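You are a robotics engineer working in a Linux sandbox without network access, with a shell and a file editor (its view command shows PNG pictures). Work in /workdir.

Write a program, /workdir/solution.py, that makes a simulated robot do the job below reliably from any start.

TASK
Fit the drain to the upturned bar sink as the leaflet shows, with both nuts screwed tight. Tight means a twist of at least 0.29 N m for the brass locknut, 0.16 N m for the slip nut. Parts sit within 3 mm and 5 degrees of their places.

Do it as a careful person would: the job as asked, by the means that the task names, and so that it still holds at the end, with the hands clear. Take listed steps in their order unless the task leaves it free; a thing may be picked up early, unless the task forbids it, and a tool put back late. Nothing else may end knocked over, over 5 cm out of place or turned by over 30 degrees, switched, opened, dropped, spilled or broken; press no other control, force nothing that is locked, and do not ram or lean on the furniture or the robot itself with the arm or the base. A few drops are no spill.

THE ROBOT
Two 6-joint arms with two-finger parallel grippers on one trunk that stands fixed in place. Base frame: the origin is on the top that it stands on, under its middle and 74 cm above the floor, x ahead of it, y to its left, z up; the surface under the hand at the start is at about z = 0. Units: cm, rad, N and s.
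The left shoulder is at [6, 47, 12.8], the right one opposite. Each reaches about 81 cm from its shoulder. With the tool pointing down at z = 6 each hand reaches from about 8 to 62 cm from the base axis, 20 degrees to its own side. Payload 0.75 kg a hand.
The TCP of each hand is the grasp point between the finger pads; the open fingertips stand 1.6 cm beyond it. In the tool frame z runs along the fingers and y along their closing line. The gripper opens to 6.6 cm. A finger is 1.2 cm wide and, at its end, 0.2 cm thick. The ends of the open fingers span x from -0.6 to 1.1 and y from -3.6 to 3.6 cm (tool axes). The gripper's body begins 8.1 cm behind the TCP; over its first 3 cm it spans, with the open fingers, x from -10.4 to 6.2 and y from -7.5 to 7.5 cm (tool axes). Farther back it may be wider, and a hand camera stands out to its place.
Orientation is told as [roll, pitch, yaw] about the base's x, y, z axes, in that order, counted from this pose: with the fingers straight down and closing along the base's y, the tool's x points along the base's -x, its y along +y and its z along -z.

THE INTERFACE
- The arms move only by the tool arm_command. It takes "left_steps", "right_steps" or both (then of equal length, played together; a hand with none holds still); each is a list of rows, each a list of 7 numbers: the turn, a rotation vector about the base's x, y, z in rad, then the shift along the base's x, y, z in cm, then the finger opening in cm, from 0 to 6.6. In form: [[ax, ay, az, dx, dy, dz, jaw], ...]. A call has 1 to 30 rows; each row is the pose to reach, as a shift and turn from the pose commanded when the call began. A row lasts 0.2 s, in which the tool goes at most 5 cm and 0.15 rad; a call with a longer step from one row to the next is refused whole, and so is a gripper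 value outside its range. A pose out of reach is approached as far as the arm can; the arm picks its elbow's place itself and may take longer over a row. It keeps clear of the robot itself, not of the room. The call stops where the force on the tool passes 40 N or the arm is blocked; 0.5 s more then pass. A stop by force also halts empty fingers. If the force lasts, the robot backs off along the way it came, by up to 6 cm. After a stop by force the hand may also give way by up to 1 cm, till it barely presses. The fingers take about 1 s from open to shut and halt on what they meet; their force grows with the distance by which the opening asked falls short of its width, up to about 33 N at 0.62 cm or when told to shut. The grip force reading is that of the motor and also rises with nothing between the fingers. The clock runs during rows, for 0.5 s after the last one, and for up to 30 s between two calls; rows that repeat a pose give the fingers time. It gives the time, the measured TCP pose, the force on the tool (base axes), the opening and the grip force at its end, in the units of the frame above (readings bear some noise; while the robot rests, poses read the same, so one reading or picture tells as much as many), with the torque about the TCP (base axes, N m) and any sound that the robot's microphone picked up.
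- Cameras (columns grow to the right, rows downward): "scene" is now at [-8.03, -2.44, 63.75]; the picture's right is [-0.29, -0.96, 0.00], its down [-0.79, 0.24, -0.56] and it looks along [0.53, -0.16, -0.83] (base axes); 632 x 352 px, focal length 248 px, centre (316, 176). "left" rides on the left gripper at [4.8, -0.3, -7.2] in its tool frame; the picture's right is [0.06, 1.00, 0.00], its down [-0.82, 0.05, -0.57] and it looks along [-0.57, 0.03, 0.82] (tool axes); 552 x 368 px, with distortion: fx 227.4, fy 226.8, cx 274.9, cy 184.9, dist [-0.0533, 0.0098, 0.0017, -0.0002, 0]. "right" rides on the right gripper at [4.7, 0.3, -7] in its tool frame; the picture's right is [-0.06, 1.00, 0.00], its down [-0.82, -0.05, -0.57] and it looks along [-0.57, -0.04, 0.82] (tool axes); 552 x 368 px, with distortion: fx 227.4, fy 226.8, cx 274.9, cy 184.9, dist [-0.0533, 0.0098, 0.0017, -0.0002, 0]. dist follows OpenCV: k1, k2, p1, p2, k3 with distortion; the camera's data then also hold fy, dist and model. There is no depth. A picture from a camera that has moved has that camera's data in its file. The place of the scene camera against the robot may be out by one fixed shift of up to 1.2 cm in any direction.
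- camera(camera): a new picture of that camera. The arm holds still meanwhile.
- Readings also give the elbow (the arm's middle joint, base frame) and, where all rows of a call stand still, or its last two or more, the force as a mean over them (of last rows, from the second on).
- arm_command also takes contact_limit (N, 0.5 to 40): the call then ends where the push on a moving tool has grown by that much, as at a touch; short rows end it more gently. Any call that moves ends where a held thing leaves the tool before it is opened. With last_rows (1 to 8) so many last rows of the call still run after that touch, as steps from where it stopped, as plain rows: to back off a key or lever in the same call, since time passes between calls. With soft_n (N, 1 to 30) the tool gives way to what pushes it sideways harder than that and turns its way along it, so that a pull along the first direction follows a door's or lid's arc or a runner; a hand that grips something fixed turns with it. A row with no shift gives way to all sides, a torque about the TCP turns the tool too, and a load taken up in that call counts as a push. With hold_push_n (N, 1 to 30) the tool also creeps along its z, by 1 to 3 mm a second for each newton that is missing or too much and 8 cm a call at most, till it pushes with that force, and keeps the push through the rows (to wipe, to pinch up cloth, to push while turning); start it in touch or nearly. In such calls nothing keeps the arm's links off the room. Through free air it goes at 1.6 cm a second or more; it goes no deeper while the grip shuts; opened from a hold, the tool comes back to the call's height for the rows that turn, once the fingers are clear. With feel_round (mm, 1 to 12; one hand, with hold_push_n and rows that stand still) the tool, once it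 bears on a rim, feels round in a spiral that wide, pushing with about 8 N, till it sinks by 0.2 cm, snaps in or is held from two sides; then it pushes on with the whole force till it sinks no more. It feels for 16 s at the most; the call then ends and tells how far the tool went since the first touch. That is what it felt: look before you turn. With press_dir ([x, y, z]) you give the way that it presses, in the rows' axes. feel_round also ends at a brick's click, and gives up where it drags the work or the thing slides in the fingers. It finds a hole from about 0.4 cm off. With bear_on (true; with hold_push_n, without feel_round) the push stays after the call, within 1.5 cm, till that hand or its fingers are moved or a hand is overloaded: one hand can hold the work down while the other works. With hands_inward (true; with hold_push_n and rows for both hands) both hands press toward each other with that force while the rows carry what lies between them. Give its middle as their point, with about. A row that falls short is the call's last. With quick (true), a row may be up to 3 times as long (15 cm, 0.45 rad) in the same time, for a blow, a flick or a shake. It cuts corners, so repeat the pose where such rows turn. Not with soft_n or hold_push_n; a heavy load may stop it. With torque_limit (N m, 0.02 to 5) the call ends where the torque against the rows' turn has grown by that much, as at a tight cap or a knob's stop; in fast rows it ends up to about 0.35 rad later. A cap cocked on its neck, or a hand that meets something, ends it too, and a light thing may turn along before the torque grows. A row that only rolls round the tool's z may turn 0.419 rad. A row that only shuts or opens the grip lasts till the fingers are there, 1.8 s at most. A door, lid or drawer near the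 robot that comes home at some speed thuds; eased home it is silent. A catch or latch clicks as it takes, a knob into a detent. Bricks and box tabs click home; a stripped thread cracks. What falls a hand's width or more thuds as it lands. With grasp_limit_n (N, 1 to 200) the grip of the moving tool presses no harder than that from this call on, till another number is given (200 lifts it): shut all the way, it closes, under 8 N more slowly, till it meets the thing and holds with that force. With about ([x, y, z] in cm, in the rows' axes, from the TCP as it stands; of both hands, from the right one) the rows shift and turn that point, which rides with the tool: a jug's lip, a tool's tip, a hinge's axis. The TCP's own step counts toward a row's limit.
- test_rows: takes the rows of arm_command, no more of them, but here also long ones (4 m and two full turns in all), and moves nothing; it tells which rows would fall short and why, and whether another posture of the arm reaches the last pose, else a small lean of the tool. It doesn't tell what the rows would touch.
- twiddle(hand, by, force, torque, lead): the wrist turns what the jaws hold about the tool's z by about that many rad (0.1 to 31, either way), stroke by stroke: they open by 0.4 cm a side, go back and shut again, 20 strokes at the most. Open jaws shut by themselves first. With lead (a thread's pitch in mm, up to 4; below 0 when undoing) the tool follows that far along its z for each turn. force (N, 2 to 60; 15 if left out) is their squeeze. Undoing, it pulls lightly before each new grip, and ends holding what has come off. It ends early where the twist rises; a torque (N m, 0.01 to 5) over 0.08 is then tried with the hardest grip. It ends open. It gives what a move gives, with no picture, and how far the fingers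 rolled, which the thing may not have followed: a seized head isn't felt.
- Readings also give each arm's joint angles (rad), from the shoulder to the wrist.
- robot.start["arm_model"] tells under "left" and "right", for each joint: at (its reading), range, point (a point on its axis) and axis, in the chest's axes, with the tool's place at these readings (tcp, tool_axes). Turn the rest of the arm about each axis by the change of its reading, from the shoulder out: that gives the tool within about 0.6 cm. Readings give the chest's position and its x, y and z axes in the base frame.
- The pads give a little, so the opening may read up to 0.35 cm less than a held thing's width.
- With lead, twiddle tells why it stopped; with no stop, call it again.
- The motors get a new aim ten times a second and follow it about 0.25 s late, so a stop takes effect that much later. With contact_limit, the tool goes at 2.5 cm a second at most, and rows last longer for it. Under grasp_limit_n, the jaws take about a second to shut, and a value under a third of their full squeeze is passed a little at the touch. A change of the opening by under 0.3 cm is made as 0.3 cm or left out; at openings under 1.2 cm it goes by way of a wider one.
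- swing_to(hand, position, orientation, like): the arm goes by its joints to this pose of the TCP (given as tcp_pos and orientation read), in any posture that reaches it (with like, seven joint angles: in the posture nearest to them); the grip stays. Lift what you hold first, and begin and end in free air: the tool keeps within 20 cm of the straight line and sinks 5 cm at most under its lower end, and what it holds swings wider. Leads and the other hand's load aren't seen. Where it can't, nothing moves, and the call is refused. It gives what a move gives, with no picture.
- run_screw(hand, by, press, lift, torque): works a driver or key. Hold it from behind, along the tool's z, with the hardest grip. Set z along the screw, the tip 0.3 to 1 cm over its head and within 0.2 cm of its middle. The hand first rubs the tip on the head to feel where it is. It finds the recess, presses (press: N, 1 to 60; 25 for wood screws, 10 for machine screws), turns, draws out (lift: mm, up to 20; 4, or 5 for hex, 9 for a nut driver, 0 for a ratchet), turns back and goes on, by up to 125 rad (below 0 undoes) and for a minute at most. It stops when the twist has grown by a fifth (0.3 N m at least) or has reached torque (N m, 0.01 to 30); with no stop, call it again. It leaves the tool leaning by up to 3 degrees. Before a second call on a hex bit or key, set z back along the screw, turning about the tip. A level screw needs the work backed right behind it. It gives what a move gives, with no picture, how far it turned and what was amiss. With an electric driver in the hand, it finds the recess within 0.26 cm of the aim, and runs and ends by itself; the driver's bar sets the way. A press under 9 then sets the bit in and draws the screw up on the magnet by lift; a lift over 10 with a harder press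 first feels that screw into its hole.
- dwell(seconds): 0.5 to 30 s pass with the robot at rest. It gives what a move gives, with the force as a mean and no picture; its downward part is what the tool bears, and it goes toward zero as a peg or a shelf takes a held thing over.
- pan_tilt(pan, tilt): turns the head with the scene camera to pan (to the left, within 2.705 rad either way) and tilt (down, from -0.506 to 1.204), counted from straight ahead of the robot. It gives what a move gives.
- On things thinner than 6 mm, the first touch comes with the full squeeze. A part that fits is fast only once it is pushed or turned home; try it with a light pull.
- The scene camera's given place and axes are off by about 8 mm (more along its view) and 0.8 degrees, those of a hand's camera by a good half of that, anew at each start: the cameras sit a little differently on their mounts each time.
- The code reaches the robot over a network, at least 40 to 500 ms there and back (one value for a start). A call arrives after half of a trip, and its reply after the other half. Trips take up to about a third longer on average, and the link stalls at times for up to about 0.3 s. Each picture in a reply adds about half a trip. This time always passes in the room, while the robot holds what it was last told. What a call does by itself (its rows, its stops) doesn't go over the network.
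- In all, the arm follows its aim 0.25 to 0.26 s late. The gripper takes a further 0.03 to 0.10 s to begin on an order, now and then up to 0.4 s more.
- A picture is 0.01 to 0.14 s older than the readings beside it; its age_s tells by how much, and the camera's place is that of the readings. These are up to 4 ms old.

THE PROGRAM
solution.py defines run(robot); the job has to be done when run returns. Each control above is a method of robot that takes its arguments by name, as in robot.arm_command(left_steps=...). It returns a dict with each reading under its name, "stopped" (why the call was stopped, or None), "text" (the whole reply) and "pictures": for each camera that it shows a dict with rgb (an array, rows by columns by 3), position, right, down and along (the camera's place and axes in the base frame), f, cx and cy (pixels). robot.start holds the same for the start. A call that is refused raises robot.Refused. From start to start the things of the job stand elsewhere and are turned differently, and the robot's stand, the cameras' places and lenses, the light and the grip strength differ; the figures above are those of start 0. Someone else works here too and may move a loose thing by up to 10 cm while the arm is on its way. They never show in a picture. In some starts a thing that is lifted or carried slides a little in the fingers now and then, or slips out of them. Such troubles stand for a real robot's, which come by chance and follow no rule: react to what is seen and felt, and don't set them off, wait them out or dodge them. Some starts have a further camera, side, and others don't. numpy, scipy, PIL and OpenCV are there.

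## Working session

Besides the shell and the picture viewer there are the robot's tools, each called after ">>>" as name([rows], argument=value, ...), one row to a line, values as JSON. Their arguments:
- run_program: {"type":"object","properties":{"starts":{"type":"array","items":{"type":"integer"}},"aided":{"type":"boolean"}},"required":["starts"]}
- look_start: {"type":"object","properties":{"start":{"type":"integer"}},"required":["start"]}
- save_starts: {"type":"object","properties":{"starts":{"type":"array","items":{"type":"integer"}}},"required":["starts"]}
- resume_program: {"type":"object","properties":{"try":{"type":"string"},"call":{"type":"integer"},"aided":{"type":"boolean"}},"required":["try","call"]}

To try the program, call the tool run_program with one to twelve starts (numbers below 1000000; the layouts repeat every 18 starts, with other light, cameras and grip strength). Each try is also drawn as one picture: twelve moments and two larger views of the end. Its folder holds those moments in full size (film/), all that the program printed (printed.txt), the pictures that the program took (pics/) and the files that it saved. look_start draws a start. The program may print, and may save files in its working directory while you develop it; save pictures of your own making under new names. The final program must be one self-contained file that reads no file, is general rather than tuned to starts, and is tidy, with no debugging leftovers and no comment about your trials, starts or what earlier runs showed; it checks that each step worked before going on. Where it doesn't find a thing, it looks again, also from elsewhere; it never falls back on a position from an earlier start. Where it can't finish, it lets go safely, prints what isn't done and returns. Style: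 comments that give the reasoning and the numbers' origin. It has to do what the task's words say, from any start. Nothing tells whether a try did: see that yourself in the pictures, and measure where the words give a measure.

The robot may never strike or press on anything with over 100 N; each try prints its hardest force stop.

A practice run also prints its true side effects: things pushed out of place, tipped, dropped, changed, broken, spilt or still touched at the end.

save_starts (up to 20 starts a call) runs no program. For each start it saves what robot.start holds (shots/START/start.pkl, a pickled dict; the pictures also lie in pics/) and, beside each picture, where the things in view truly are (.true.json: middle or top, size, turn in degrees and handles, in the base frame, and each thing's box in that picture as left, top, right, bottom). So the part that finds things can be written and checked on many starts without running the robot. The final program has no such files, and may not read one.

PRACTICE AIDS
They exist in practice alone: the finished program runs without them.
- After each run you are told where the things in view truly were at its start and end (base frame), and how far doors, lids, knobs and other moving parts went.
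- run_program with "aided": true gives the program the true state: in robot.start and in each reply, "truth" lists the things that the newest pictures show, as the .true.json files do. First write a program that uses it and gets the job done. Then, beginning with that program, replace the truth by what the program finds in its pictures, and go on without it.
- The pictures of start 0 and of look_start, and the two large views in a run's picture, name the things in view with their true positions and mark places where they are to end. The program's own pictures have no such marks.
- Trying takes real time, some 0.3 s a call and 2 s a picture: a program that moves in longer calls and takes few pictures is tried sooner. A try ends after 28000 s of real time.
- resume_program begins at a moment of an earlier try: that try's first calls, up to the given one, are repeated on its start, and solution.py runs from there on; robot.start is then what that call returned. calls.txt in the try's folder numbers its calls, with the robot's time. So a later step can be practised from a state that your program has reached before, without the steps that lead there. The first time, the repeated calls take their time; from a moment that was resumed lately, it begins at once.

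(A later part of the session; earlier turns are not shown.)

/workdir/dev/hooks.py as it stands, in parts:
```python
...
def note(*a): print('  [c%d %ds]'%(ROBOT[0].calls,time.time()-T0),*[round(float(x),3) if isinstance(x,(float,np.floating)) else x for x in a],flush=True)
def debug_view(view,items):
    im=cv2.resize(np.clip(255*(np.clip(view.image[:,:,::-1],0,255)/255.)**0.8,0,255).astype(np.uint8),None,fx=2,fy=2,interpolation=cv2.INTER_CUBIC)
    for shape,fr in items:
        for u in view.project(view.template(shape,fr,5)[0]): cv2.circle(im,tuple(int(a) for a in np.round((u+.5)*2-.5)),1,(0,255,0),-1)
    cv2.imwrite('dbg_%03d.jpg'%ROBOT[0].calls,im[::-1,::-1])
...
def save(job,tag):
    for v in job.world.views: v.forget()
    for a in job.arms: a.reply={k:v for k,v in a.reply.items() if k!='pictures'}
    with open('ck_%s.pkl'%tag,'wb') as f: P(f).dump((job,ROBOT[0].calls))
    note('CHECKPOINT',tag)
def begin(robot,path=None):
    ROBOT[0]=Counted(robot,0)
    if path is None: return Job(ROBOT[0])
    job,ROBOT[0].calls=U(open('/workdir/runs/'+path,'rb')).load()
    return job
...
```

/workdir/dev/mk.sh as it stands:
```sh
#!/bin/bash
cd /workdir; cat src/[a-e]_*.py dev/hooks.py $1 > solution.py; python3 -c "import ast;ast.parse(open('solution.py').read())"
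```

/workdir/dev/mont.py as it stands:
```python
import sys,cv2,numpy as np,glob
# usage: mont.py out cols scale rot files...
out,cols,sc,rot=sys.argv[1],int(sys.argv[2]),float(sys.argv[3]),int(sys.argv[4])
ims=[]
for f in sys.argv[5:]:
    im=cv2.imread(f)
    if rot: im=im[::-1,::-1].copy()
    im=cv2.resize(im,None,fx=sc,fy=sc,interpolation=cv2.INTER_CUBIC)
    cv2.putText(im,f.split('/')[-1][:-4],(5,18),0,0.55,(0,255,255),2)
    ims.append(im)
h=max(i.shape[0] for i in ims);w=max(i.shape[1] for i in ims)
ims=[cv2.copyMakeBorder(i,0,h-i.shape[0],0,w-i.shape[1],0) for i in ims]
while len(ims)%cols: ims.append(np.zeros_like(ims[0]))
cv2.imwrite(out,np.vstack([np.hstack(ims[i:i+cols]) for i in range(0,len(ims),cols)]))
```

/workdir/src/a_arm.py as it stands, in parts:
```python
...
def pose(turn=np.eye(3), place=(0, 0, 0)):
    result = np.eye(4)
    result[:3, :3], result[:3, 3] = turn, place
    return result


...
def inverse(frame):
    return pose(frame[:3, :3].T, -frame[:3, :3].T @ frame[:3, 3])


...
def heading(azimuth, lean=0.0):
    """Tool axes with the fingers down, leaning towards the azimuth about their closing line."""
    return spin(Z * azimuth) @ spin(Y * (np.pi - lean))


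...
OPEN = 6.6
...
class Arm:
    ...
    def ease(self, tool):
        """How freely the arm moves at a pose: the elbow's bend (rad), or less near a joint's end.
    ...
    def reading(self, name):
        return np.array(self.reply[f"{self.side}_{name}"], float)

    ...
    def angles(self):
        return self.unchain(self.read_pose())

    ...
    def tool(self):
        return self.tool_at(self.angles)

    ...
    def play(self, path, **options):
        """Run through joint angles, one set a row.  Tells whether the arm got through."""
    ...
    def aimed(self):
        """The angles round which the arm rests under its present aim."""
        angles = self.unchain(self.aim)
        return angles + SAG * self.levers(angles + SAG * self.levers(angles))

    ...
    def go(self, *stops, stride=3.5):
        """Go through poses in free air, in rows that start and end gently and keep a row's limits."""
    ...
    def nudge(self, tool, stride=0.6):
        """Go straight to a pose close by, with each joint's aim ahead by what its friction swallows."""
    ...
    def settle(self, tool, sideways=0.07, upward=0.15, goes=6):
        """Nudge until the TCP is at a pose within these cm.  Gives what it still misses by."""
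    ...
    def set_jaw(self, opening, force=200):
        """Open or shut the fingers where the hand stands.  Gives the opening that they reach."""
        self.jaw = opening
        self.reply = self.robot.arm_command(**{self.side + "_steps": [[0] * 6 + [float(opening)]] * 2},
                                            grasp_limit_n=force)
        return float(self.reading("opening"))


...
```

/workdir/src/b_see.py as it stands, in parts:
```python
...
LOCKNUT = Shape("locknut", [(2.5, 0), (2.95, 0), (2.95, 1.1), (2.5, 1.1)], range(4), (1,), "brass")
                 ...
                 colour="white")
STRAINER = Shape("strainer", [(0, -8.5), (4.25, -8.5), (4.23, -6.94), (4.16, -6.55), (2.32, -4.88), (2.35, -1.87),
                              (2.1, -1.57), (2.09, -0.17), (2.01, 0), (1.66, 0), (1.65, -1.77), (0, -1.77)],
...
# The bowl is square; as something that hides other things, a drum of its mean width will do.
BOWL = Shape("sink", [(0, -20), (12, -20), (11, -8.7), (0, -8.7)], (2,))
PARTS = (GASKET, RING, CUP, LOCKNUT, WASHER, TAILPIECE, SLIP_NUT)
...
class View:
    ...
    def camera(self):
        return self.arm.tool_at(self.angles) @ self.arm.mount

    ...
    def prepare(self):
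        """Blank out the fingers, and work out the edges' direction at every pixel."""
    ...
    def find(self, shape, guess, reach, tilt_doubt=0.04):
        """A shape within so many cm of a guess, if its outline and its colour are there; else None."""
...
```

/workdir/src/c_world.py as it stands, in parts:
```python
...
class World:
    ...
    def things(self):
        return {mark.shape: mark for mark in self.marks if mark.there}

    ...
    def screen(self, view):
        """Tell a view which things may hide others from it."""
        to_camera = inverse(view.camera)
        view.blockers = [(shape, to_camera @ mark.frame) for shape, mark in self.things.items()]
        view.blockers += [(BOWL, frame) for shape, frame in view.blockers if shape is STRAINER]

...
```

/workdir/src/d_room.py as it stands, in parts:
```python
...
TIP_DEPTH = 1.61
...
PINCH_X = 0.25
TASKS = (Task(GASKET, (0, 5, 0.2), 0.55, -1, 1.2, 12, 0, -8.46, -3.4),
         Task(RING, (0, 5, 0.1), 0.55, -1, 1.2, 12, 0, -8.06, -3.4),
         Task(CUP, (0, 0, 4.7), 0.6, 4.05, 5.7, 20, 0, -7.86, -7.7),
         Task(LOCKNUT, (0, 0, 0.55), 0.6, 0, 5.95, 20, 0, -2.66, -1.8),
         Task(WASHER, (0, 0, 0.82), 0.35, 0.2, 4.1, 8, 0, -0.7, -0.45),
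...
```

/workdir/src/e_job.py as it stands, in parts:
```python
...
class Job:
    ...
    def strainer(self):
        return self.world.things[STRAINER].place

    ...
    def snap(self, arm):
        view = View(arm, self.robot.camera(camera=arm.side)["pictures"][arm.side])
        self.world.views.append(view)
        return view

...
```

View /workdir/tmp/m.png

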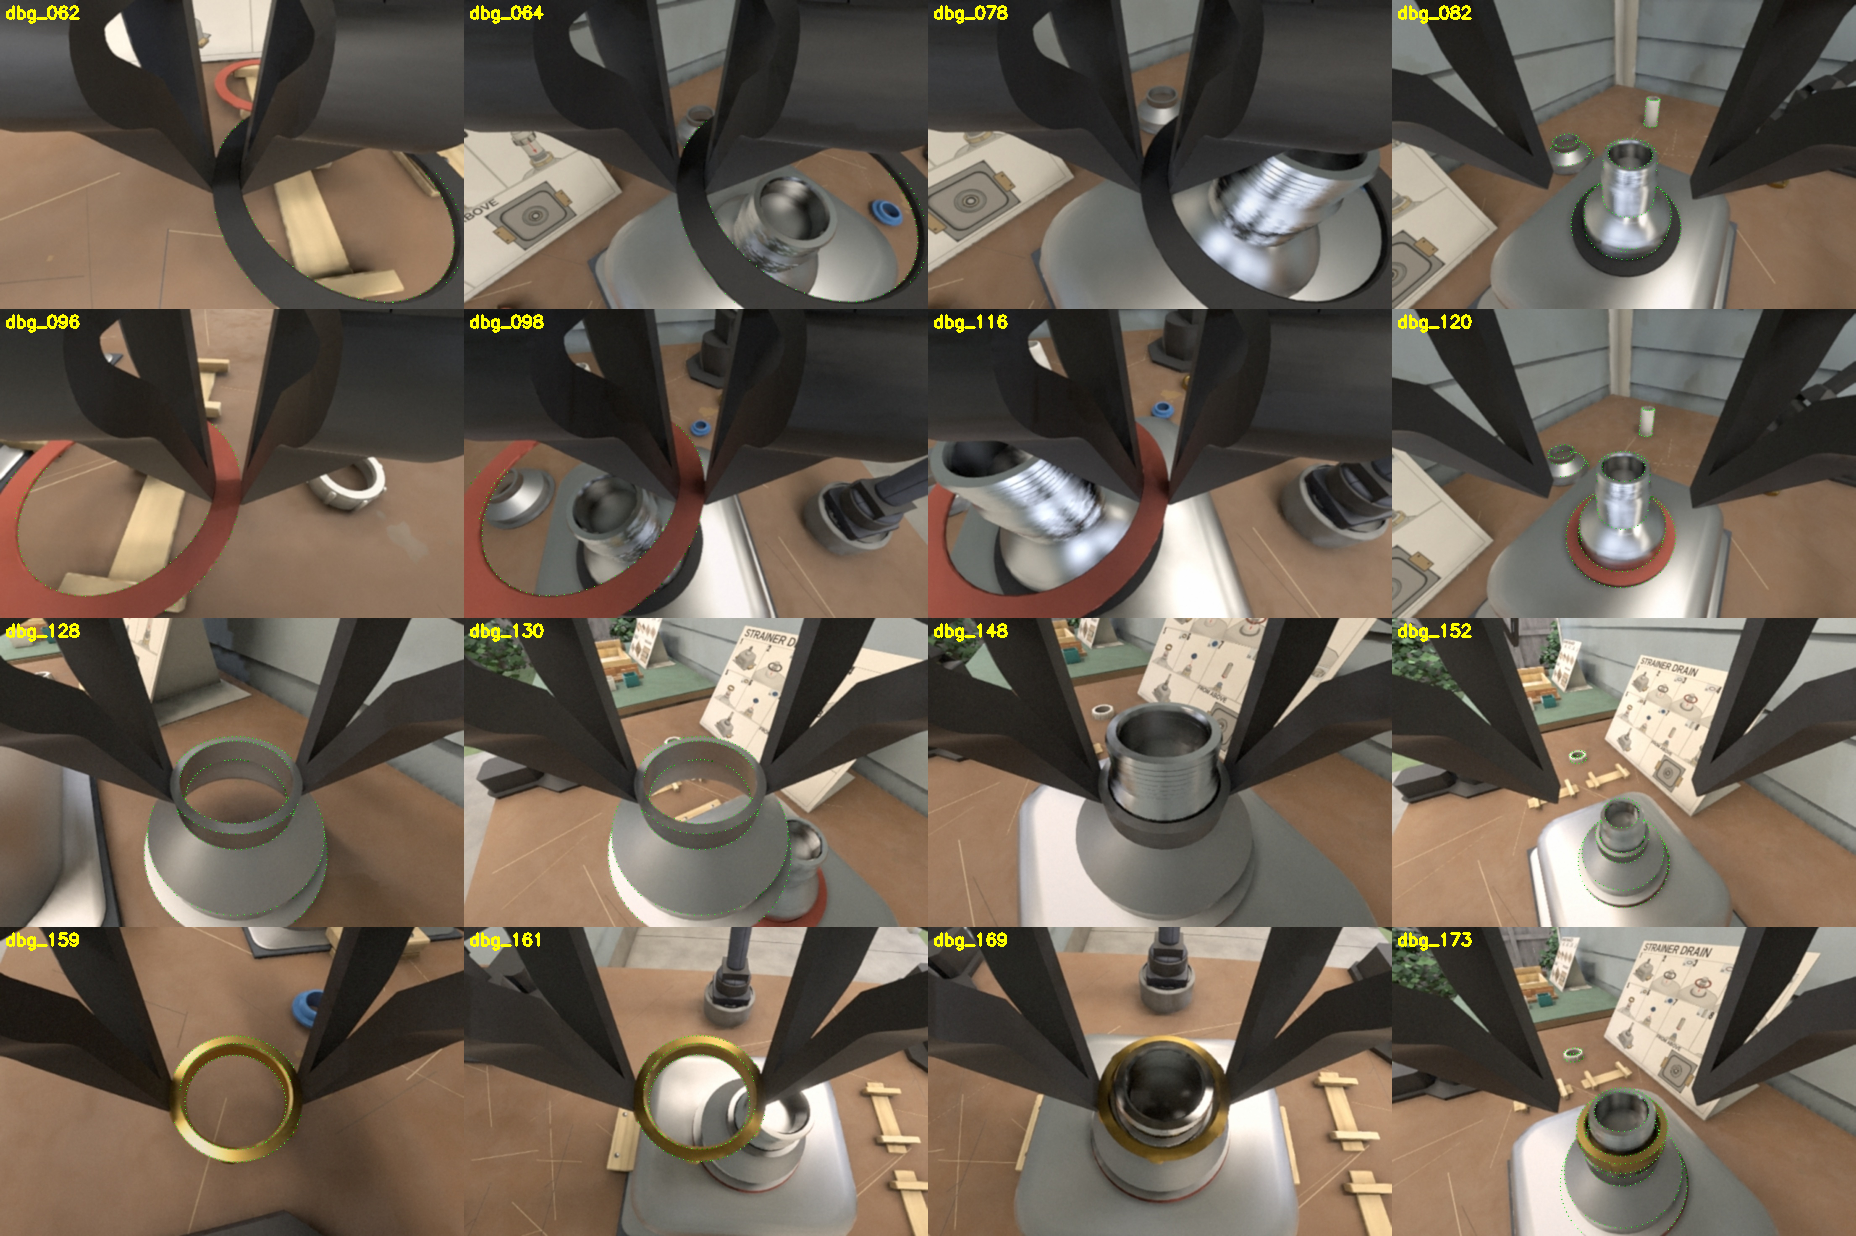

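```bash
cd /workdir && python3 - <<'E'
p='src/d_room.py'; s=open(p).read()
s=s.replace("0, -8.46, -3.4)","0, -8.8, -3.4)").replace("0, -8.06, -3.4)","0, -8.4, -3.4)").replace("0, -7.86, -7.7)","0, -8.2, -8.0)").replace("0, -2.66, -1.8)","0, -3.0, -2.1)")
open(p,'w').write(s)
p='src/b_see.py'; s=open(p).read()
s=s.replace("(0, -8.5), (4.25, -8.5)","(0, -8.8), (4.25, -8.8)").replace("(11, -8.7), (0, -8.7)","(11, -8.9), (0, -8.9)")
open(p,'w').write(s)
E
cat > dev/r2.py <<'E'
def run(robot):
    job=begin(robot,'010_start6/ck_4.pkl'); robot=job.robot
    arm=job.arms[1]; mark=job.world.things[LOCKNUT]
    out=np.arctan2(*(job.strainer-arm.shoulder)[1::-1])
    def at(z): return pose(heading(out),np.r_[mark.place[:2],z+TIP_DEPTH]+heading(out)@[-0.2,0,0])
    z=mark.place[2]; note(mark.place,arm.ease(at(z+2)))
    arm.go(at(z+3)); arm.nudge(at(z+1.6)); note(arm.settle(at(z+1.6))); arm.nudge(at(z+0.3)); note(arm.settle(at(z+0.3)))
    save(job,'grip')
    def height():
        v=job.snap(arm); v.prepare(); job.world.screen(v)
        s=v.find(LOCKNUT,inverse(v.camera)@mark.frame,0.6)
        if s: f=v.camera@s.frame; note('nut',f[:3,3]-job.strainer,f[:2,2],s.quality); mark.place=f[:3,3]
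        debug_view(v,[(LOCKNUT,s.frame)] if s else [])
    height()
    for k in range(7):
        arm.reply=robot.twiddle(hand='right',by=6.28,force=15,torque=0.45,lead=1.8)
        print(arm.reply['text']); note(arm.tool[:3,3]-job.strainer,arm.angles)
        height()
E
dev/mk.sh dev/r2.py
```

```text
(no output)
```

>>> resume_program(try="010_start6", call=173, aided=true)

```text
start 6: the program ran to its end; ended at 768 s after 20 calls; force stops 0; side effects: none; picture: runs/011_start6/film.png
truly, at the start (base frame, cm): rubber gasket middle [22.0, 27.5, 1.8], turned -90.0 degrees; friction ring middle [37.0, 27.5, 1.7], turned -90.0 degrees; pressure cup middle [50.2, -13.3, 2.6], turned -147.0 degrees; sealing washer middle [17.3, -23.2, 0.8], turned 18.0 degrees; flanged tailpiece middle [41.2, -39.1, 4.0], turned -134.0 degrees; brass locknut middle [8.4, -31.2, 0.6], turned -169.0 degrees; slip nut middle [32.4, 40.9, 0.8], turned -170.0 degrees; drain leaflet middle [55.8, 27.9, 13.3], turned -86.0 degrees
truly, at the end (base frame, cm): rubber gasket middle [27.4, -0.1, 11.4], turned 150.0 degrees; friction ring middle [27.4, -0.1, 11.7], turned -98.0 degrees; pressure cup middle [27.5, -0.1, 14.4], turned -75.0 degrees; sealing washer middle [17.3, -23.2, 0.8], turned 18.0 degrees; flanged tailpiece middle [41.2, -39.1, 4.0], turned -134.0 degrees; brass locknut middle [27.5, 0.0, 17.8], turned 60.0 degrees; slip nut middle [32.4, 40.9, 0.8], turned -170.0 degrees; drain leaflet middle [55.8, 27.9, 13.3], turned -86.0 degrees
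 0.4]
right_mean force: [0.56, 1.49, -0.66]
right_wrist_torque: [0.04, -0.01, 0.02]
right_opening: 6.59
right_grasp_force: 0.1
right_joint angles: [1.121, 0.583, 0.0, 0.89, 0.079, 1.655, 3.058]
right_elbow: [15.29, -27.71, 34.62]
chest position: [0.01, -0.02, 12.8]
chest axes: [[1.0, 0.0, 0.0], [0.0, 1.0, 0.0], [0.0, 0.0, 1.0]]
head pan, tilt: [0.127, 1.072]
fingers rolled: 0.942
strokes: 4
  [c188 926s] [-0.077  0.046 -2.784] [1.121 0.583 0.889 0.079 1.656 3.058]
  [c189 928s] nut [ 0.04  -0.009 -2.669] [-0.001  0.001] 0.826
t: 705.8
left_tcp_pos: [23.98, 45.39, 32.66]
left_orientation: [0.014, -0.037, -0.028]
left_contact_force: [0.3, -0.4, -0.3]
left_mean force: [-0.01, -0.28, -0.02]
left_wrist_torque: [0.02, 0.02, -0.01]
left_opening: 6.59
left_grasp_force: 0.1
left_joint angles: [0.108, -0.546, 0.0, 1.738, -0.019, 1.915, 0.073]
left_elbow: [-4.39, 48.11, 41.51]
right_tcp_pos: [27.02, 0.33, 17.63]
right_orientation: [-0.08, 0.012, -1.927]
right_contact_force: [1.0, 1.2, -0.4]
right_mean force: [1.65, 3.36, 0.73]
right_wrist_torque: [0.05, -0.02, 0.04]
right_opening: 6.59
right_grasp_force: 0.1
right_joint angles: [1.121, 0.599, 0.0, 0.86, 0.082, 1.676, 3.054]
right_elbow: [15.5, -27.31, 34.2]
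chest position: [0.01, -0.02, 12.8]
chest axes: [[1.0, 0.0, 0.0], [0.0, 1.0, 0.0], [0.0, 0.0, 1.0]]
head pan, tilt: [0.127, 1.072]
fingers rolled: 0.925
strokes: 4
  [c190 1068s] [-0.071  0.219 -2.796] [1.122 0.601 0.858 0.081 1.678 3.057]
  [c191 1070s] nut [ 0.035 -0.021 -2.696] [-0.    -0.003] 0.869
t: 767.1
left_tcp_pos: [23.98, 45.39, 32.66]
left_orientation: [0.014, -0.037, -0.028]
left_contact_force: [-0.1, -0.9, 0.9]
left_mean force: [0.11, -0.08, -0.07]
left_wrist_torque: [0.0, -0.02, 0.01]
left_opening: 6.59
left_grasp_force: 0.1
left_joint angles: [0.108, -0.546, 0.0, 1.738, -0.019, 1.915, 0.073]
left_elbow: [-4.39, 48.11, 41.51]
right_tcp_pos: [27.07, 0.14, 17.68]
right_orientation: [-0.079, 0.01, -1.93]
right_contact_force: [1.4, 2.5, 0.3]
right_mean force: [1.66, 3.0, 1.24]
right_wrist_torque: [0.01, -0.01, 0.05]
right_opening: 6.59
right_grasp_force: 0.1
right_joint angles: [1.121, 0.593, 0.0, 0.869, 0.08, 1.676, 3.056]
right_elbow: [15.5, -27.5, 34.3]
chest position: [0.01, -0.02, 12.8]
chest axes: [[1.0, 0.0, 0.0], [0.0, 1.0, 0.0], [0.0, 0.0, 1.0]]
head pan, tilt: [0.127, 1.072]
fingers rolled: 2.077
strokes: 4
  [c192 1170s] [-0.021  0.026 -2.742] [1.12  0.595 0.867 0.08  1.677 3.058]
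  [c193 1172s] nut [ 0.029 -0.016 -2.749] [0.001 0.002] 0.858
```

```bash
cd /workdir && grep -v -E '^(left_|chest|head|right_elbow|right_opening|right_grasp)' runs/011_start6/printed.txt; python3 dev/mont.py tmp/m.png 4 0.42 0 runs/011_start6/dbg_*.jpg
```

```text
  [c173 381s] [27.765 -0.364 17.677] 0.452
  [c176 385s] [ 0.018 -0.027 -0.046]
  [c178 388s] [-0.013 -0.018 -0.043]
  [c178 388s] CHECKPOINT grip
  [c179 389s] nut [ 0.052  0.024 -2.302] [-0.005 -0.005] 0.812
t: 395.2
right_tcp_pos: [27.1, 0.28, 17.76]
right_orientation: [-0.091, 0.038, -1.936]
right_contact_force: [2.8, 3.0, 1.1]
right_mean force: [1.44, 2.58, 1.11]
right_wrist_torque: [-0.02, 0.05, 0.09]
right_joint angles: [1.115, 0.574, 0.0, 0.901, 0.094, 1.635, 3.056]
fingers rolled: 2.845
strokes: 5
  [c180 474s] [ 0.007  0.16  -2.696] [1.115 0.574 0.9   0.094 1.637 3.057]
  [c181 477s] nut [ 0.043 -0.014 -2.344] [-0.003 -0.003] 0.8
t: 453.2
right_tcp_pos: [27.02, 0.2, 17.75]
right_orientation: [0.089, 0.031, 0.461]
right_contact_force: [1.4, 1.1, 1.0]
right_mean force: [0.61, 0.65, -0.15]
right_wrist_torque: [-0.04, -0.02, 0.03]
right_joint angles: [1.117, 0.569, 0.0, 0.911, 0.091, 1.634, 0.663]
fingers rolled: 6.283
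strokes: 4
  [c182 585s] [-0.069  0.081 -2.698] [1.117 0.569 0.91  0.09  1.633 0.665]
  [c183 587s] nut [ 0.04   0.021 -2.535] [-0.002 -0.003] 0.828
t: 515.4
right_tcp_pos: [27.07, 0.1, 17.58]
right_orientation: [-0.089, 0.033, -1.939]
right_contact_force: [-1.0, -2.6, -0.6]
right_mean force: [-0.78, -1.86, 0.59]
right_wrist_torque: [0.06, 0.01, 0.03]
right_joint angles: [1.115, 0.567, 0.0, 0.92, 0.091, 1.628, 3.06]
fingers rolled: 4.241
strokes: 5
  [c184 708s] [-0.02  -0.023 -2.869] [1.115 0.569 0.915 0.092 1.633 3.059]
  [c185 710s] nut [ 0.024  0.002 -2.65 ] [-0.001 -0.   ] 0.803
  [c186 799s] STOPPED twiddle the arm has no room for the strokes t: 567.3 | left_tcp_pos: [23.98, 45.39, 32.66] | left_orientation: [0.014, -0.037, -0.028] | left_contact_force: [-0.3, -0.3, -1.2] | left_wrist_torque: [0.0, 0.0, 0.03] | left_opening: 6.59 | left_grasp_force: 0.0 | left_joint angles: [0.108, -0.546, 0.0, 1.738, -0.019, 1.915, 0.073] | left_elbow: [-4.39, 48.11, 4
t: 567.3
right_tcp_pos: [27.09, 0.19, 17.65]
right_orientation: [-0.08, 0.031, -1.928]
right_contact_force: [3.4, 4.9, 5.0]
right_wrist_torque: [-0.11, -0.07, 0.2]
right_joint angles: [1.119, 0.576, 0.0, 0.902, 0.084, 1.641, 3.051]
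fingers rolled: 0.244
strokes: 3
stopped: the arm has no room for the strokes
  [c186 799s] [ 0.002  0.073 -2.784] [1.119 0.576 0.9   0.083 1.642 3.052]
  [c187 803s] nut [ 0.019 -0.005 -2.661] [-0.002  0.004] 0.82
t: 635.1
right_tcp_pos: [27.01, 0.16, 17.64]
right_orientation: [-0.077, 0.021, -1.93]
right_contact_force: [1.1, 0.6, 0.4]
right_mean force: [0.56, 1.49, -0.66]
right_wrist_torque: [0.04, -0.01, 0.02]
right_joint angles: [1.121, 0.583, 0.0, 0.89, 0.079, 1.655, 3.058]
fingers rolled: 0.942
strokes: 4
  [c188 926s] [-0.077  0.046 -2.784] [1.121 0.583 0.889 0.079 1.656 3.058]
  [c189 928s] nut [ 0.04  -0.009 -2.669] [-0.001  0.001] 0.826
t: 705.8
right_tcp_pos: [27.02, 0.33, 17.63]
right_orientation: [-0.08, 0.012, -1.927]
right_contact_force: [1.0, 1.2, -0.4]
right_mean force: [1.65, 3.36, 0.73]
right_wrist_torque: [0.05, -0.02, 0.04]
right_joint angles: [1.121, 0.599, 0.0, 0.86, 0.082, 1.676, 3.054]
fingers rolled: 0.925
strokes: 4
  [c190 1068s] [-0.071  0.219 -2.796] [1.122 0.601 0.858 0.081 1.678 3.057]
  [c191 1070s] nut [ 0.035 -0.021 -2.696] [-0.    -0.003] 0.869
t: 767.1
right_tcp_pos: [27.07, 0.14, 17.68]
right_orientation: [-0.079, 0.01, -1.93]
right_contact_force: [1.4, 2.5, 0.3]
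right_mean force: [1.66, 3.0, 1.24]
right_wrist_torque: [0.01, -0.01, 0.05]
right_joint angles: [1.121, 0.593, 0.0, 0.869, 0.08, 1.676, 3.056]
fingers rolled: 2.077
strokes: 4
  [c192 1170s] [-0.021  0.026 -2.742] [1.12  0.595 0.867 0.08  1.677 3.058]
  [c193 1172s] nut [ 0.029 -0.016 -2.749] [0.001 0.002] 0.858
```

View /workdir/tmp/m.png

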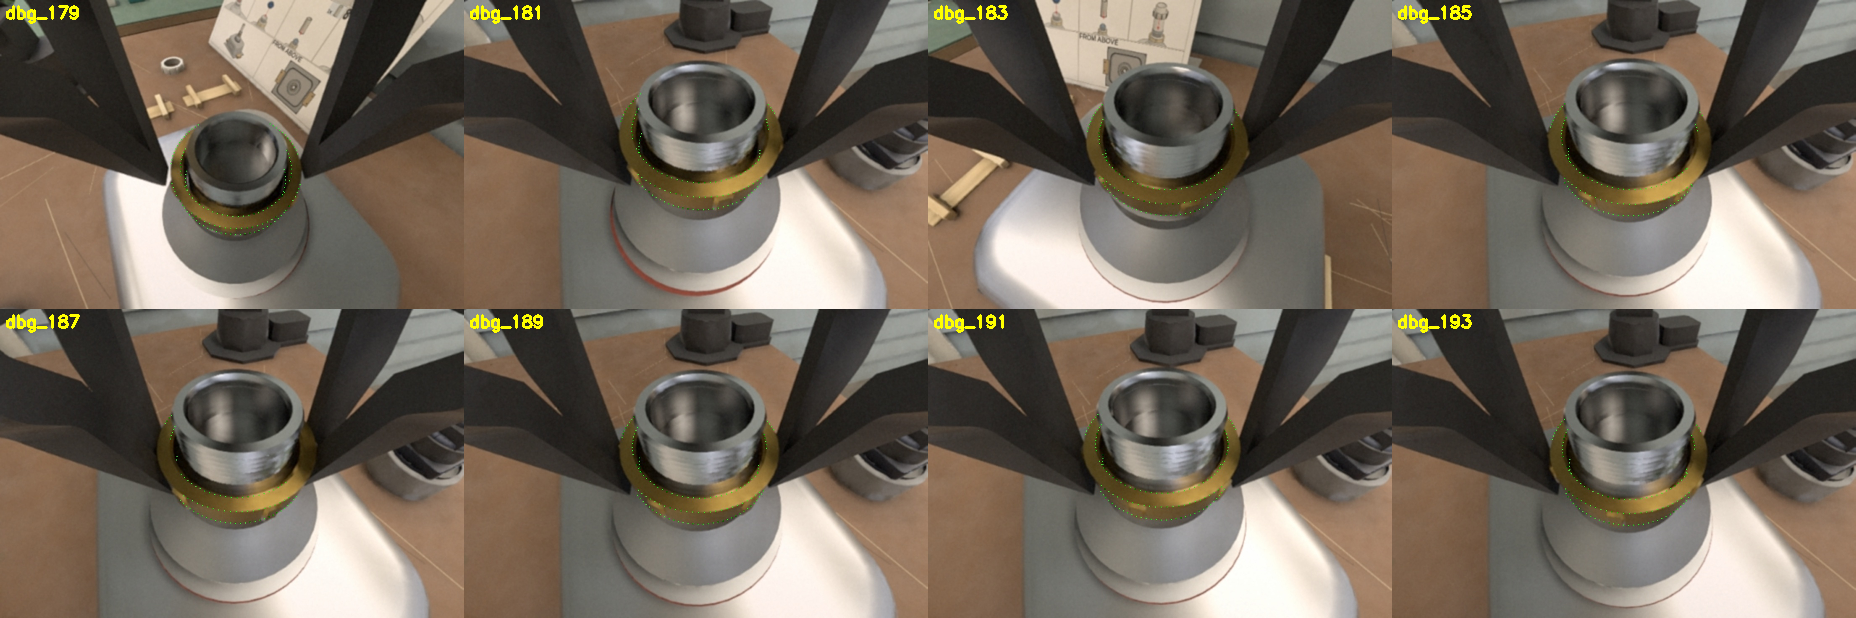

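```bash
cd /workdir && cat > dev/r2.py <<'E'
def run(robot):
    job=begin(robot,'010_start6/ck_4.pkl'); robot=job.robot
    arm=job.arms[1]; mark=job.world.things[LOCKNUT]
    out=np.arctan2(*(job.strainer-arm.shoulder)[1::-1])
    def at(z,roll): return pose(heading(out-roll),np.r_[job.strainer[:2],z+TIP_DEPTH])
    z=mark.place[2]
    arm.go(at(z+3,-1.5)); arm.nudge(at(z+1.6,-1.5)); note(arm.settle(at(z+1.6,-1.5))); arm.nudge(at(z+0.35,-1.5)); note(arm.settle(at(z+0.35,-1.5)))
    def height():
        v=job.snap(arm); v.prepare(); job.world.screen(v)
        s=v.find(LOCKNUT,inverse(v.camera)@mark.frame,0.6)
        if s: f=v.camera@s.frame; note('nut',f[:3,3]-job.strainer,f[:2,2],s.quality); mark.place=f[:3,3]
        debug_view(v,[(LOCKNUT,s.frame)] if s else [])
    def roll(by,step,**k):
        a=arm.aimed; n=int(np.ceil(abs(by)/step)); q=arm.angles[5]
        ok=arm.play([a+np.r_[0,0,0,0,0,by*(j+1)/n] for j in range(n)],**k)
        note('roll',by,arm.angles[5]-q,'lag',arm.aimed[5]-arm.angles[5],'tq',arm.reading('wrist_torque'),'f',arm.reading('contact_force'),arm.tool[:3,3]-job.strainer,arm.reading('opening'),arm.reply['t'],[l for l in arm.reply['text'].split('\n') if 'sound' in l or 'hear' in l])
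        return ok
    height()
    for k in range(12):
        if mark.place[2]-job.strainer[2]<-2.9: break
        note(arm.set_jaw(0,10)); roll(3,0.4); arm.set_jaw(OPEN); roll(-3,0.4); height()
        note(arm.settle(at(mark.place[2]+0.35,-1.5),goes=2))
    save(job,'near')
    for k in range(4):
        note(arm.set_jaw(0,200))
        for j in range(15): 
            roll(0.2,0.1)
            if arm.reading('wrist_torque')[2]>0.2: break
        else:
            arm.set_jaw(OPEN); roll(-3,0.4); height(); continue
        break
    for j in range(25): roll(0.06,0.06)
    arm.set_jaw(OPEN); height()
E
dev/mk.sh dev/r2.py
```

```text
(no output)
```

>>> resume_program(try="010_start6", call=173, aided=true)

```text
start 6: the program ran to its end; ended at 467 s after 99 calls; force stops 0; side effects: drain locknut is still touched; picture: runs/012_start6/film.png
truly, at the start (base frame, cm): rubber gasket middle [22.0, 27.5, 1.8], turned -90.0 degrees; friction ring middle [37.0, 27.5, 1.7], turned -90.0 degrees; pressure cup middle [50.2, -13.3, 2.6], turned -147.0 degrees; sealing washer middle [17.3, -23.2, 0.8], turned 18.0 degrees; flanged tailpiece middle [41.2, -39.1, 4.0], turned -134.0 degrees; brass locknut middle [8.4, -31.2, 0.6], turned -169.0 degrees; slip nut middle [32.4, 40.9, 0.8], turned -170.0 degrees; drain leaflet middle [55.8, 27.9, 13.3], turned -86.0 degrees
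truly, at the end (base frame, cm): rubber gasket middle [27.6, 0.0, 11.4], turned -125.0 degrees; friction ring middle [27.6, 0.0, 11.7], turned -12.0 degrees; pressure cup middle [27.5, 0.0, 14.4], turned -143.0 degrees; sealing washer middle [17.3, -23.2, 0.8], turned 18.0 degrees; flanged tailpiece middle [41.2, -39.1, 4.0], turned -134.0 degrees; brass locknut middle [27.5, 0.0, 17.5], turned -65.0 degrees; slip nut middle [32.4, 40.9, 0.8], turned -170.0 degrees; drain leaflet middle [55.8, 27.9, 13.3], turned -86.0 degrees
tool; the commanded pose is now the measured one t: 451.2 | left_tcp_pos: [24.02, 45.38, 32.66] | left_orientation: [0.014, -0.036, -0.028] | left_contact_force: [0.0, -0.2, 0.7] | left_wrist_torque: [0.0, 0.02, 0.0] | left_opening: 6.59 | left_grasp_force: 0.0 | left_joint angles: [0.108, -0.546, 0.0, 1.738, -0.019, 1.915, 0.073] | left_elbow: [-4.4, 48.09, 41.4
  [c257 188s] roll 0.06 0.095 lag -0.0 tq [-0.13 -0.03 -0.06] f [1.5 3.5 5.5] [-3.193  0.324 -0.704] 0.51 451.2 []
  [c258 189s] roll 0.06 0.047 lag 0.013 tq [0.04 0.04 0.09] f [1.2 1.  0.2] [-3.203  0.334 -0.705] 0.51 452.2 []
  [c259 191s] roll 0.06 0.068 lag 0.005 tq [0.09 0.02 0.05] f [-0.7 -0.6  0. ] [-3.233  0.334 -0.706] 0.47 453.2 []
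  [c260 192s] STOPPED arm_command stopped in row 1 (right hand): the held thing left the tool; the commanded pose is now the measured one t: 454.3 | left_tcp_pos: [24.01, 45.38, 32.66] | left_orientation: [0.014, -0.036, -0.028] | left_contact_force: [0.4, 0.4, -0.4] | left_wrist_torque: [-0.05, 0.0, 0.01] | left_opening: 6.59 | left_grasp_force: 0.2 | left_joint angles: [0.108, -0.546, 0.0, 1.738, -0.019, 1.915, 0.073] | left_elbow: [-4.4, 48.09, 41
  [c260 192s] roll 0.06 0.056 lag 0.0 tq [0.06 0.01 0.04] f [-0.9 -0.6 -0.6] [-3.391  0.406 -0.732] 0.0 454.3 []
  [c261 193s] roll 0.06 0.052 lag 0.008 tq [ 0.06 -0.05  0.02] f [-0.6 -1.3 -0.4] [-3.392  0.385 -0.812] 0.0 455.3 []
  [c262 194s] roll 0.06 0.059 lag 0.009 tq [ 0.05 -0.01  0.04] f [-0.1  0.1  0.7] [-3.441  0.355 -0.803] 0.0 456.2 []
  [c263 195s] roll 0.06 0.06 lag 0.009 tq [ 0.05 -0.01  0.01] f [-0.8 -2.8 -1.4] [-3.442  0.285 -0.81 ] 0.0 457.2 []
  [c264 196s] roll 0.06 0.06 lag 0.008 tq [-0.06  0.04  0.02] f [1.2 4.3 3.4] [-3.38   0.453 -0.933] 0.0 458.2 []
  [c265 197s] roll 0.06 0.06 lag 0.008 tq [-0.01  0.02  0.09] f [1.2 1.3 0.8] [-3.45   0.373 -0.916] 0.0 459.2 []
  [c266 198s] roll 0.06 0.059 lag 0.009 tq [0.   0.02 0.06] f [-2.1 -3.8 -1. ] [-3.491  0.274 -0.851] 0.0 460.2 []
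  [c267 199s] roll 0.06 0.063 lag 0.006 tq [0.08 0.   0.07] f [-0.6 -1.2 -0.3] [-3.509  0.365 -0.872] 0.0 461.1 []
  [c268 200s] roll 0.06 0.061 lag 0.005 tq [0.02 0.04 0.04] f [-1.  -2.5 -2.1] [-3.549  0.316 -0.86 ] 0.0 462.2 []
  [c269 201s] roll 0.06 0.056 lag 0.008 tq [ 0.03 -0.02  0.04] f [-1.1 -2.  -1.5] [-3.57   0.376 -0.808] 0.0 463.2 []
  [c270 202s] roll 0.06 0.059 lag 0.009 tq [0.03 0.   0.07] f [-1.5 -1.  -0.4] [-3.53   0.417 -0.805] 0.0 464.2 []
  [c272 206s] nut [-0.035  0.213 -2.675] [-0.019 -0.047] 0.843
```

```bash
cd /workdir && cat runs/012_start6/printed.txt | cut -c1-190
```

```text
  [c176 7s] [-0.006  0.003  0.087]
  [c177 9s] [-0.008  0.01  -0.127]
  [c178 11s] nut [-0.016 -0.003 -2.3  ] [ 0.013 -0.009] 0.812
  [c179 14s] 6.04
  [c180 17s] roll 3 2.981 lag 0.018 tq [ 0.14 -0.09  0.06] f [1.7 4.5 0.3] [-0.009 -0.024 -0.497] 6.04 339.0 []
  [c182 22s] roll -3 -2.977 lag -0.016 tq [-0.04  0.06 -0.01] f [3.1 6.5 2.6] [ 0.102 -0.195 -0.48 ] 6.55 342.6 []
  [c183 24s] nut [-0.007  0.017 -2.377] [ 0.008 -0.008] 0.791
  [c185 26s] [ 0.109  0.039 -0.045]
  [c186 29s] 6.04
  [c187 32s] roll 3 2.996 lag 0.009 tq [ 0.16 -0.11  0.08] f [-3.8 -9.2  0.5] [ 0.064 -0.02  -0.594] 6.08 349.9 []
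  [c189 36s] roll -3 -2.98 lag -0.012 tq [ 0.02 -0.01 -0.04] f [-1.5 -3.8 -1.8] [-0.04   0.233 -0.689] 6.55 353.8 []
  [c190 38s] nut [ 0.002  0.021 -2.462] [ 0.005 -0.005] 0.772
  [c192 41s] [-0.065 -0.031 -0.066]
  [c193 43s] 5.85
  [c194 46s] roll 3 2.991 lag 0.017 tq [-0.1   0.04  0.08] f [3.6 7.9 2.9] [-0.116 -0.033 -0.526] 5.85 361.0 []
  [c196 51s] roll -3 -2.976 lag -0.016 tq [ 0.01  0.   -0.02] f [1.8 4.4 1.1] [-0.007 -0.244 -0.469] 6.59 364.8 []
  [c197 52s] nut [-0.016  0.004 -2.521] [ 0.007 -0.008] 0.782
  [c199 55s] [ 0.15   0.108 -0.043]
  [c200 56s] 6.01
  [c201 59s] roll 3 2.993 lag 0.014 tq [-0.1   0.05  0.11] f [-1.3 -2.9  4.2] [ 0.01  -0.023 -0.704] 5.97 372.1 []
  [c203 63s] roll -3 -2.976 lag -0.018 tq [ 0.03  0.04 -0.05] f [0.2 0.5 1.2] [-0.223  0.354 -0.649] 6.55 375.9 []
  [c204 65s] nut [ 0.013  0.021 -2.621] [ 0.004 -0.008] 0.752
  [c206 67s] [-0.045 -0.182  0.213]
  [c207 69s] 6.08
  [c208 73s] roll 3 2.978 lag 0.017 tq [-0.05 -0.01  0.09] f [-0.2 -1.5  0.6] [-0.068  0.007 -0.479] 6.08 383.0 []
  [c210 76s] roll -3 -2.984 lag -0.014 tq [-0.06  0.01 -0.03] f [1.3 2.3 1.4] [ 0.16  -0.064 -0.456] 6.55 386.6 []
  [c211 77s] nut [-0.019  0.028 -2.687] [ 0.005 -0.009] 0.829
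  [c213 80s] [-0.023  0.044 -0.156]
  [c214 82s] 5.97
  [c215 86s] roll 3 2.989 lag 0.017 tq [ 0.02 -0.02  0.1 ] f [ 0.4 -1.8 -0.5] [-0.024  0.033 -0.984] 5.93 393.8 []
  [c217 91s] roll -3 -2.975 lag -0.018 tq [-0.05  0.01  0.  ] f [1.2 3.  1.5] [-0.093  0.157 -0.933] 6.59 397.6 []
  [c218 92s] nut [-0.021  0.019 -2.789] [ 0.003 -0.01 ] 0.78
  [c220 96s] [ 0.025 -0.078 -0.081]
  [c221 100s] 5.77
  [c222 107s] roll 3 2.986 lag 0.017 tq [-0.25  0.12  0.08] f [0.8 4.2 2.4] [-0.115  0.025 -0.718] 5.77 404.8 []
  [c224 112s] roll -3 -2.978 lag -0.015 tq [ 0.03 -0.02 -0.04] f [ 0.   0.8 -1.9] [ 0.142 -0.074 -0.403] 6.55 408.6 []
  [c225 113s] nut [-0.014  0.007 -2.87 ] [0.002 0.001] 0.797
  [c227 116s] [-0.11   0.056  0.039]
  [c228 119s] 5.85
  [c229 124s] roll 3 2.98 lag 0.015 tq [ 0.16 -0.08  0.08] f [ 0.8 -4.   0.6] [ 0.064  0.002 -0.984] 5.85 415.7 []
  [c231 129s] roll -3 -2.977 lag -0.014 tq [ 0.04 -0.01 -0.04] f [-1.4 -1.6 -0.4] [-0.142  0.084 -1.095] 6.55 419.4 []
  [c232 131s] nut [-0.047  0.027 -2.933] [ 0.013 -0.011] 0.813
  [c234 133s] [-0.042 -0.07  -0.042]
  [c234 133s] CHECKPOINT near
  [c235 138s] 5.81
  [c236 141s] roll 0.2 0.196 lag 0.008 tq [ 0.28 -0.21  0.1 ] f [-0.9 -1.1  0.2] [ 0.048 -0.031 -1.026] 5.81 425.6 []
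  [c237 145s] roll 0.2 0.201 lag 0.007 tq [ 0.27 -0.28  0.09] f [1.1 3.7 0.8] [ 0.048 -0.04  -1.025] 5.81 426.8 []
  [c238 148s] roll 0.2 0.195 lag 0.012 tq [ 0.3  -0.24  0.06] f [-2.4 -2.2 -4. ] [ 0.038 -0.061 -1.034] 5.81 428.0 []
  [c239 151s] roll 0.2 0.205 lag 0.006 tq [ 0.17 -0.29  0.08] f [-0.3 -0.7 -2. ] [ 0.028 -0.071 -1.034] 5.81 429.2 []
  [c240 154s] roll 0.2 0.197 lag 0.009 tq [ 0.15 -0.13  0.07] f [-1.4 -2.2 -4.2] [ 0.008 -0.07  -1.014] 5.81 430.4 []
  [c241 157s] roll 0.2 0.204 lag 0.005 tq [-0.03 -0.28  0.09] f [0.1 1.8 0.7] [-0.002 -0.08  -1.016] 5.81 431.8 []
  [c242 160s] roll 0.2 0.195 lag 0.01 tq [ 0.03 -0.03  0.08] f [-0.6 -0.3 -0.2] [-0.022 -0.08  -1.016] 5.81 432.9 []
  [c243 163s] roll 0.2 0.2 lag 0.01 tq [ 0.07 -0.16  0.08] f [-1.7  0.  -1.9] [-0.032 -0.08  -1.026] 5.81 434.1 []
  [c244 166s] roll 0.2 0.205 lag 0.005 tq [ 0.2  -0.07  0.1 ] f [-0.8 -1.5 -2.5] [-0.042 -0.08  -1.028] 5.81 435.3 []
  [c245 168s] roll 0.2 0.184 lag 0.021 tq [ 0.06 -0.12  0.51] f [-2.5 -3.7 -3.7] [-0.092 -0.12  -1.028] 5.85 436.6 []
  [c246 170s] roll 0.06 0.051 lag 0.03 tq [ 0.01 -0.08  0.72] f [0.4 0.4 0.1] [-0.093 -0.13  -1.008] 5.85 437.6 []
  [c247 171s] roll 0.06 0.052 lag 0.037 tq [-0.05 -0.13  0.82] f [-0.6 -0.9  1.8] [-0.213 -0.209 -1.001] 5.81 438.5 []
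  [c248 172s] roll 0.06 0.068 lag 0.03 tq [0.09 0.03 0.75] f [-2.4 -4.5  0.6] [-0.4   -0.287 -0.984] 5.81 439.5 []
  [c249 174s] roll 0.06 0.05 lag 0.039 tq [0.22 0.18 1.09] f [-3.4 -9.   0.5] [-0.54  -0.316 -0.982] 5.77 440.5 []
  [c250 175s] roll 0.06 0.013 lag 0.086 tq [0.15 0.04 2.3 ] f [-1.8 -8.7  0.5] [-0.559 -0.326 -0.98 ] 5.77 441.5 []
  [c251 177s] roll 0.06 0.12 lag 0.025 tq [-0.32  0.12  0.72] f [-2.7 -3.   3.2] [-0.962 -0.322 -0.945] 5.54 443.0 []
  [c252 178s] roll 0.06 0.08 lag 0.005 tq [-0.2   0.04  0.06] f [ -9.5 -12.    1.4] [-1.2   -0.288 -0.93 ] 5.34 444.1 []
  [c253 180s] roll 0.06 0.06 lag 0.005 tq [-0.04  0.1   0.15] f [-10.  -13.1   0.4] [-1.378 -0.246 -0.924] 5.23 445.1 []
  [c254 182s] roll 0.06 0.053 lag 0.012 tq [-0.2   0.21  0.36] f [-6.5 -6.8  0. ] [-1.507 -0.194 -0.907] 5.11 446.7 []
  [c255 184s] roll 0.06 0.054 lag 0.018 tq [-0.52  0.19  0.48] f [-6.2 -3.7  4.2] [-1.743 -0.141 -0.913] 4.88 448.2 []
  [c256 186s] roll 0.06 0.048 lag 0.03 tq [-0.1   0.08  0.77] f [-11.2 -13.5   0.4] [-1.861 -0.16  -0.912] 4.88 449.2 []
  [c257 188s] STOPPED arm_command stopped in row 1 (right hand): the held thing left the tool; the commanded pose is now the measured one t: 451.2 | left_tcp_pos: [24.02, 45.38, 32.66] | lef
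  [c257 188s] roll 0.06 0.095 lag -0.0 tq [-0.13 -0.03 -0.06] f [1.5 3.5 5.5] [-3.193  0.324 -0.704] 0.51 451.2 []
  [c258 189s] roll 0.06 0.047 lag 0.013 tq [0.04 0.04 0.09] f [1.2 1.  0.2] [-3.203  0.334 -0.705] 0.51 452.2 []
  [c259 191s] roll 0.06 0.068 lag 0.005 tq [0.09 0.02 0.05] f [-0.7 -0.6  0. ] [-3.233  0.334 -0.706] 0.47 453.2 []
  [c260 192s] STOPPED arm_command stopped in row 1 (right hand): the held thing left the tool; the commanded pose is now the measured one t: 454.3 | left_tcp_pos: [24.01, 45.38, 32.66] | lef
  [c260 192s] roll 0.06 0.056 lag 0.0 tq [0.06 0.01 0.04] f [-0.9 -0.6 -0.6] [-3.391  0.406 -0.732] 0.0 454.3 []
  [c261 193s] roll 0.06 0.052 lag 0.008 tq [ 0.06 -0.05  0.02] f [-0.6 -1.3 -0.4] [-3.392  0.385 -0.812] 0.0 455.3 []
  [c262 194s] roll 0.06 0.059 lag 0.009 tq [ 0.05 -0.01  0.04] f [-0.1  0.1  0.7] [-3.441  0.355 -0.803] 0.0 456.2 []
  [c263 195s] roll 0.06 0.06 lag 0.009 tq [ 0.05 -0.01  0.01] f [-0.8 -2.8 -1.4] [-3.442  0.285 -0.81 ] 0.0 457.2 []
  [c264 196s] roll 0.06 0.06 lag 0.008 tq [-0.06  0.04  0.02] f [1.2 4.3 3.4] [-3.38   0.453 -0.933] 0.0 458.2 []
  [c265 197s] roll 0.06 0.06 lag 0.008 tq [-0.01  0.02  0.09] f [1.2 1.3 0.8] [-3.45   0.373 -0.916] 0.0 459.2 []
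  [c266 198s] roll 0.06 0.059 lag 0.009 tq [0.   0.02 0.06] f [-2.1 -3.8 -1. ] [-3.491  0.274 -0.851] 0.0 460.2 []
  [c267 199s] roll 0.06 0.063 lag 0.006 tq [0.08 0.   0.07] f [-0.6 -1.2 -0.3] [-3.509  0.365 -0.872] 0.0 461.1 []
  [c268 200s] roll 0.06 0.061 lag 0.005 tq [0.02 0.04 0.04] f [-1.  -2.5 -2.1] [-3.549  0.316 -0.86 ] 0.0 462.2 []
  [c269 201s] roll 0.06 0.056 lag 0.008 tq [ 0.03 -0.02  0.04] f [-1.1 -2.  -1.5] [-3.57   0.376 -0.808] 0.0 463.2 []
  [c270 202s] roll 0.06 0.059 lag 0.009 tq [0.03 0.   0.07] f [-1.5 -1.  -0.4] [-3.53   0.417 -0.805] 0.0 464.2 []
  [c272 206s] nut [-0.035  0.213 -2.675] [-0.019 -0.047] 0.843
```

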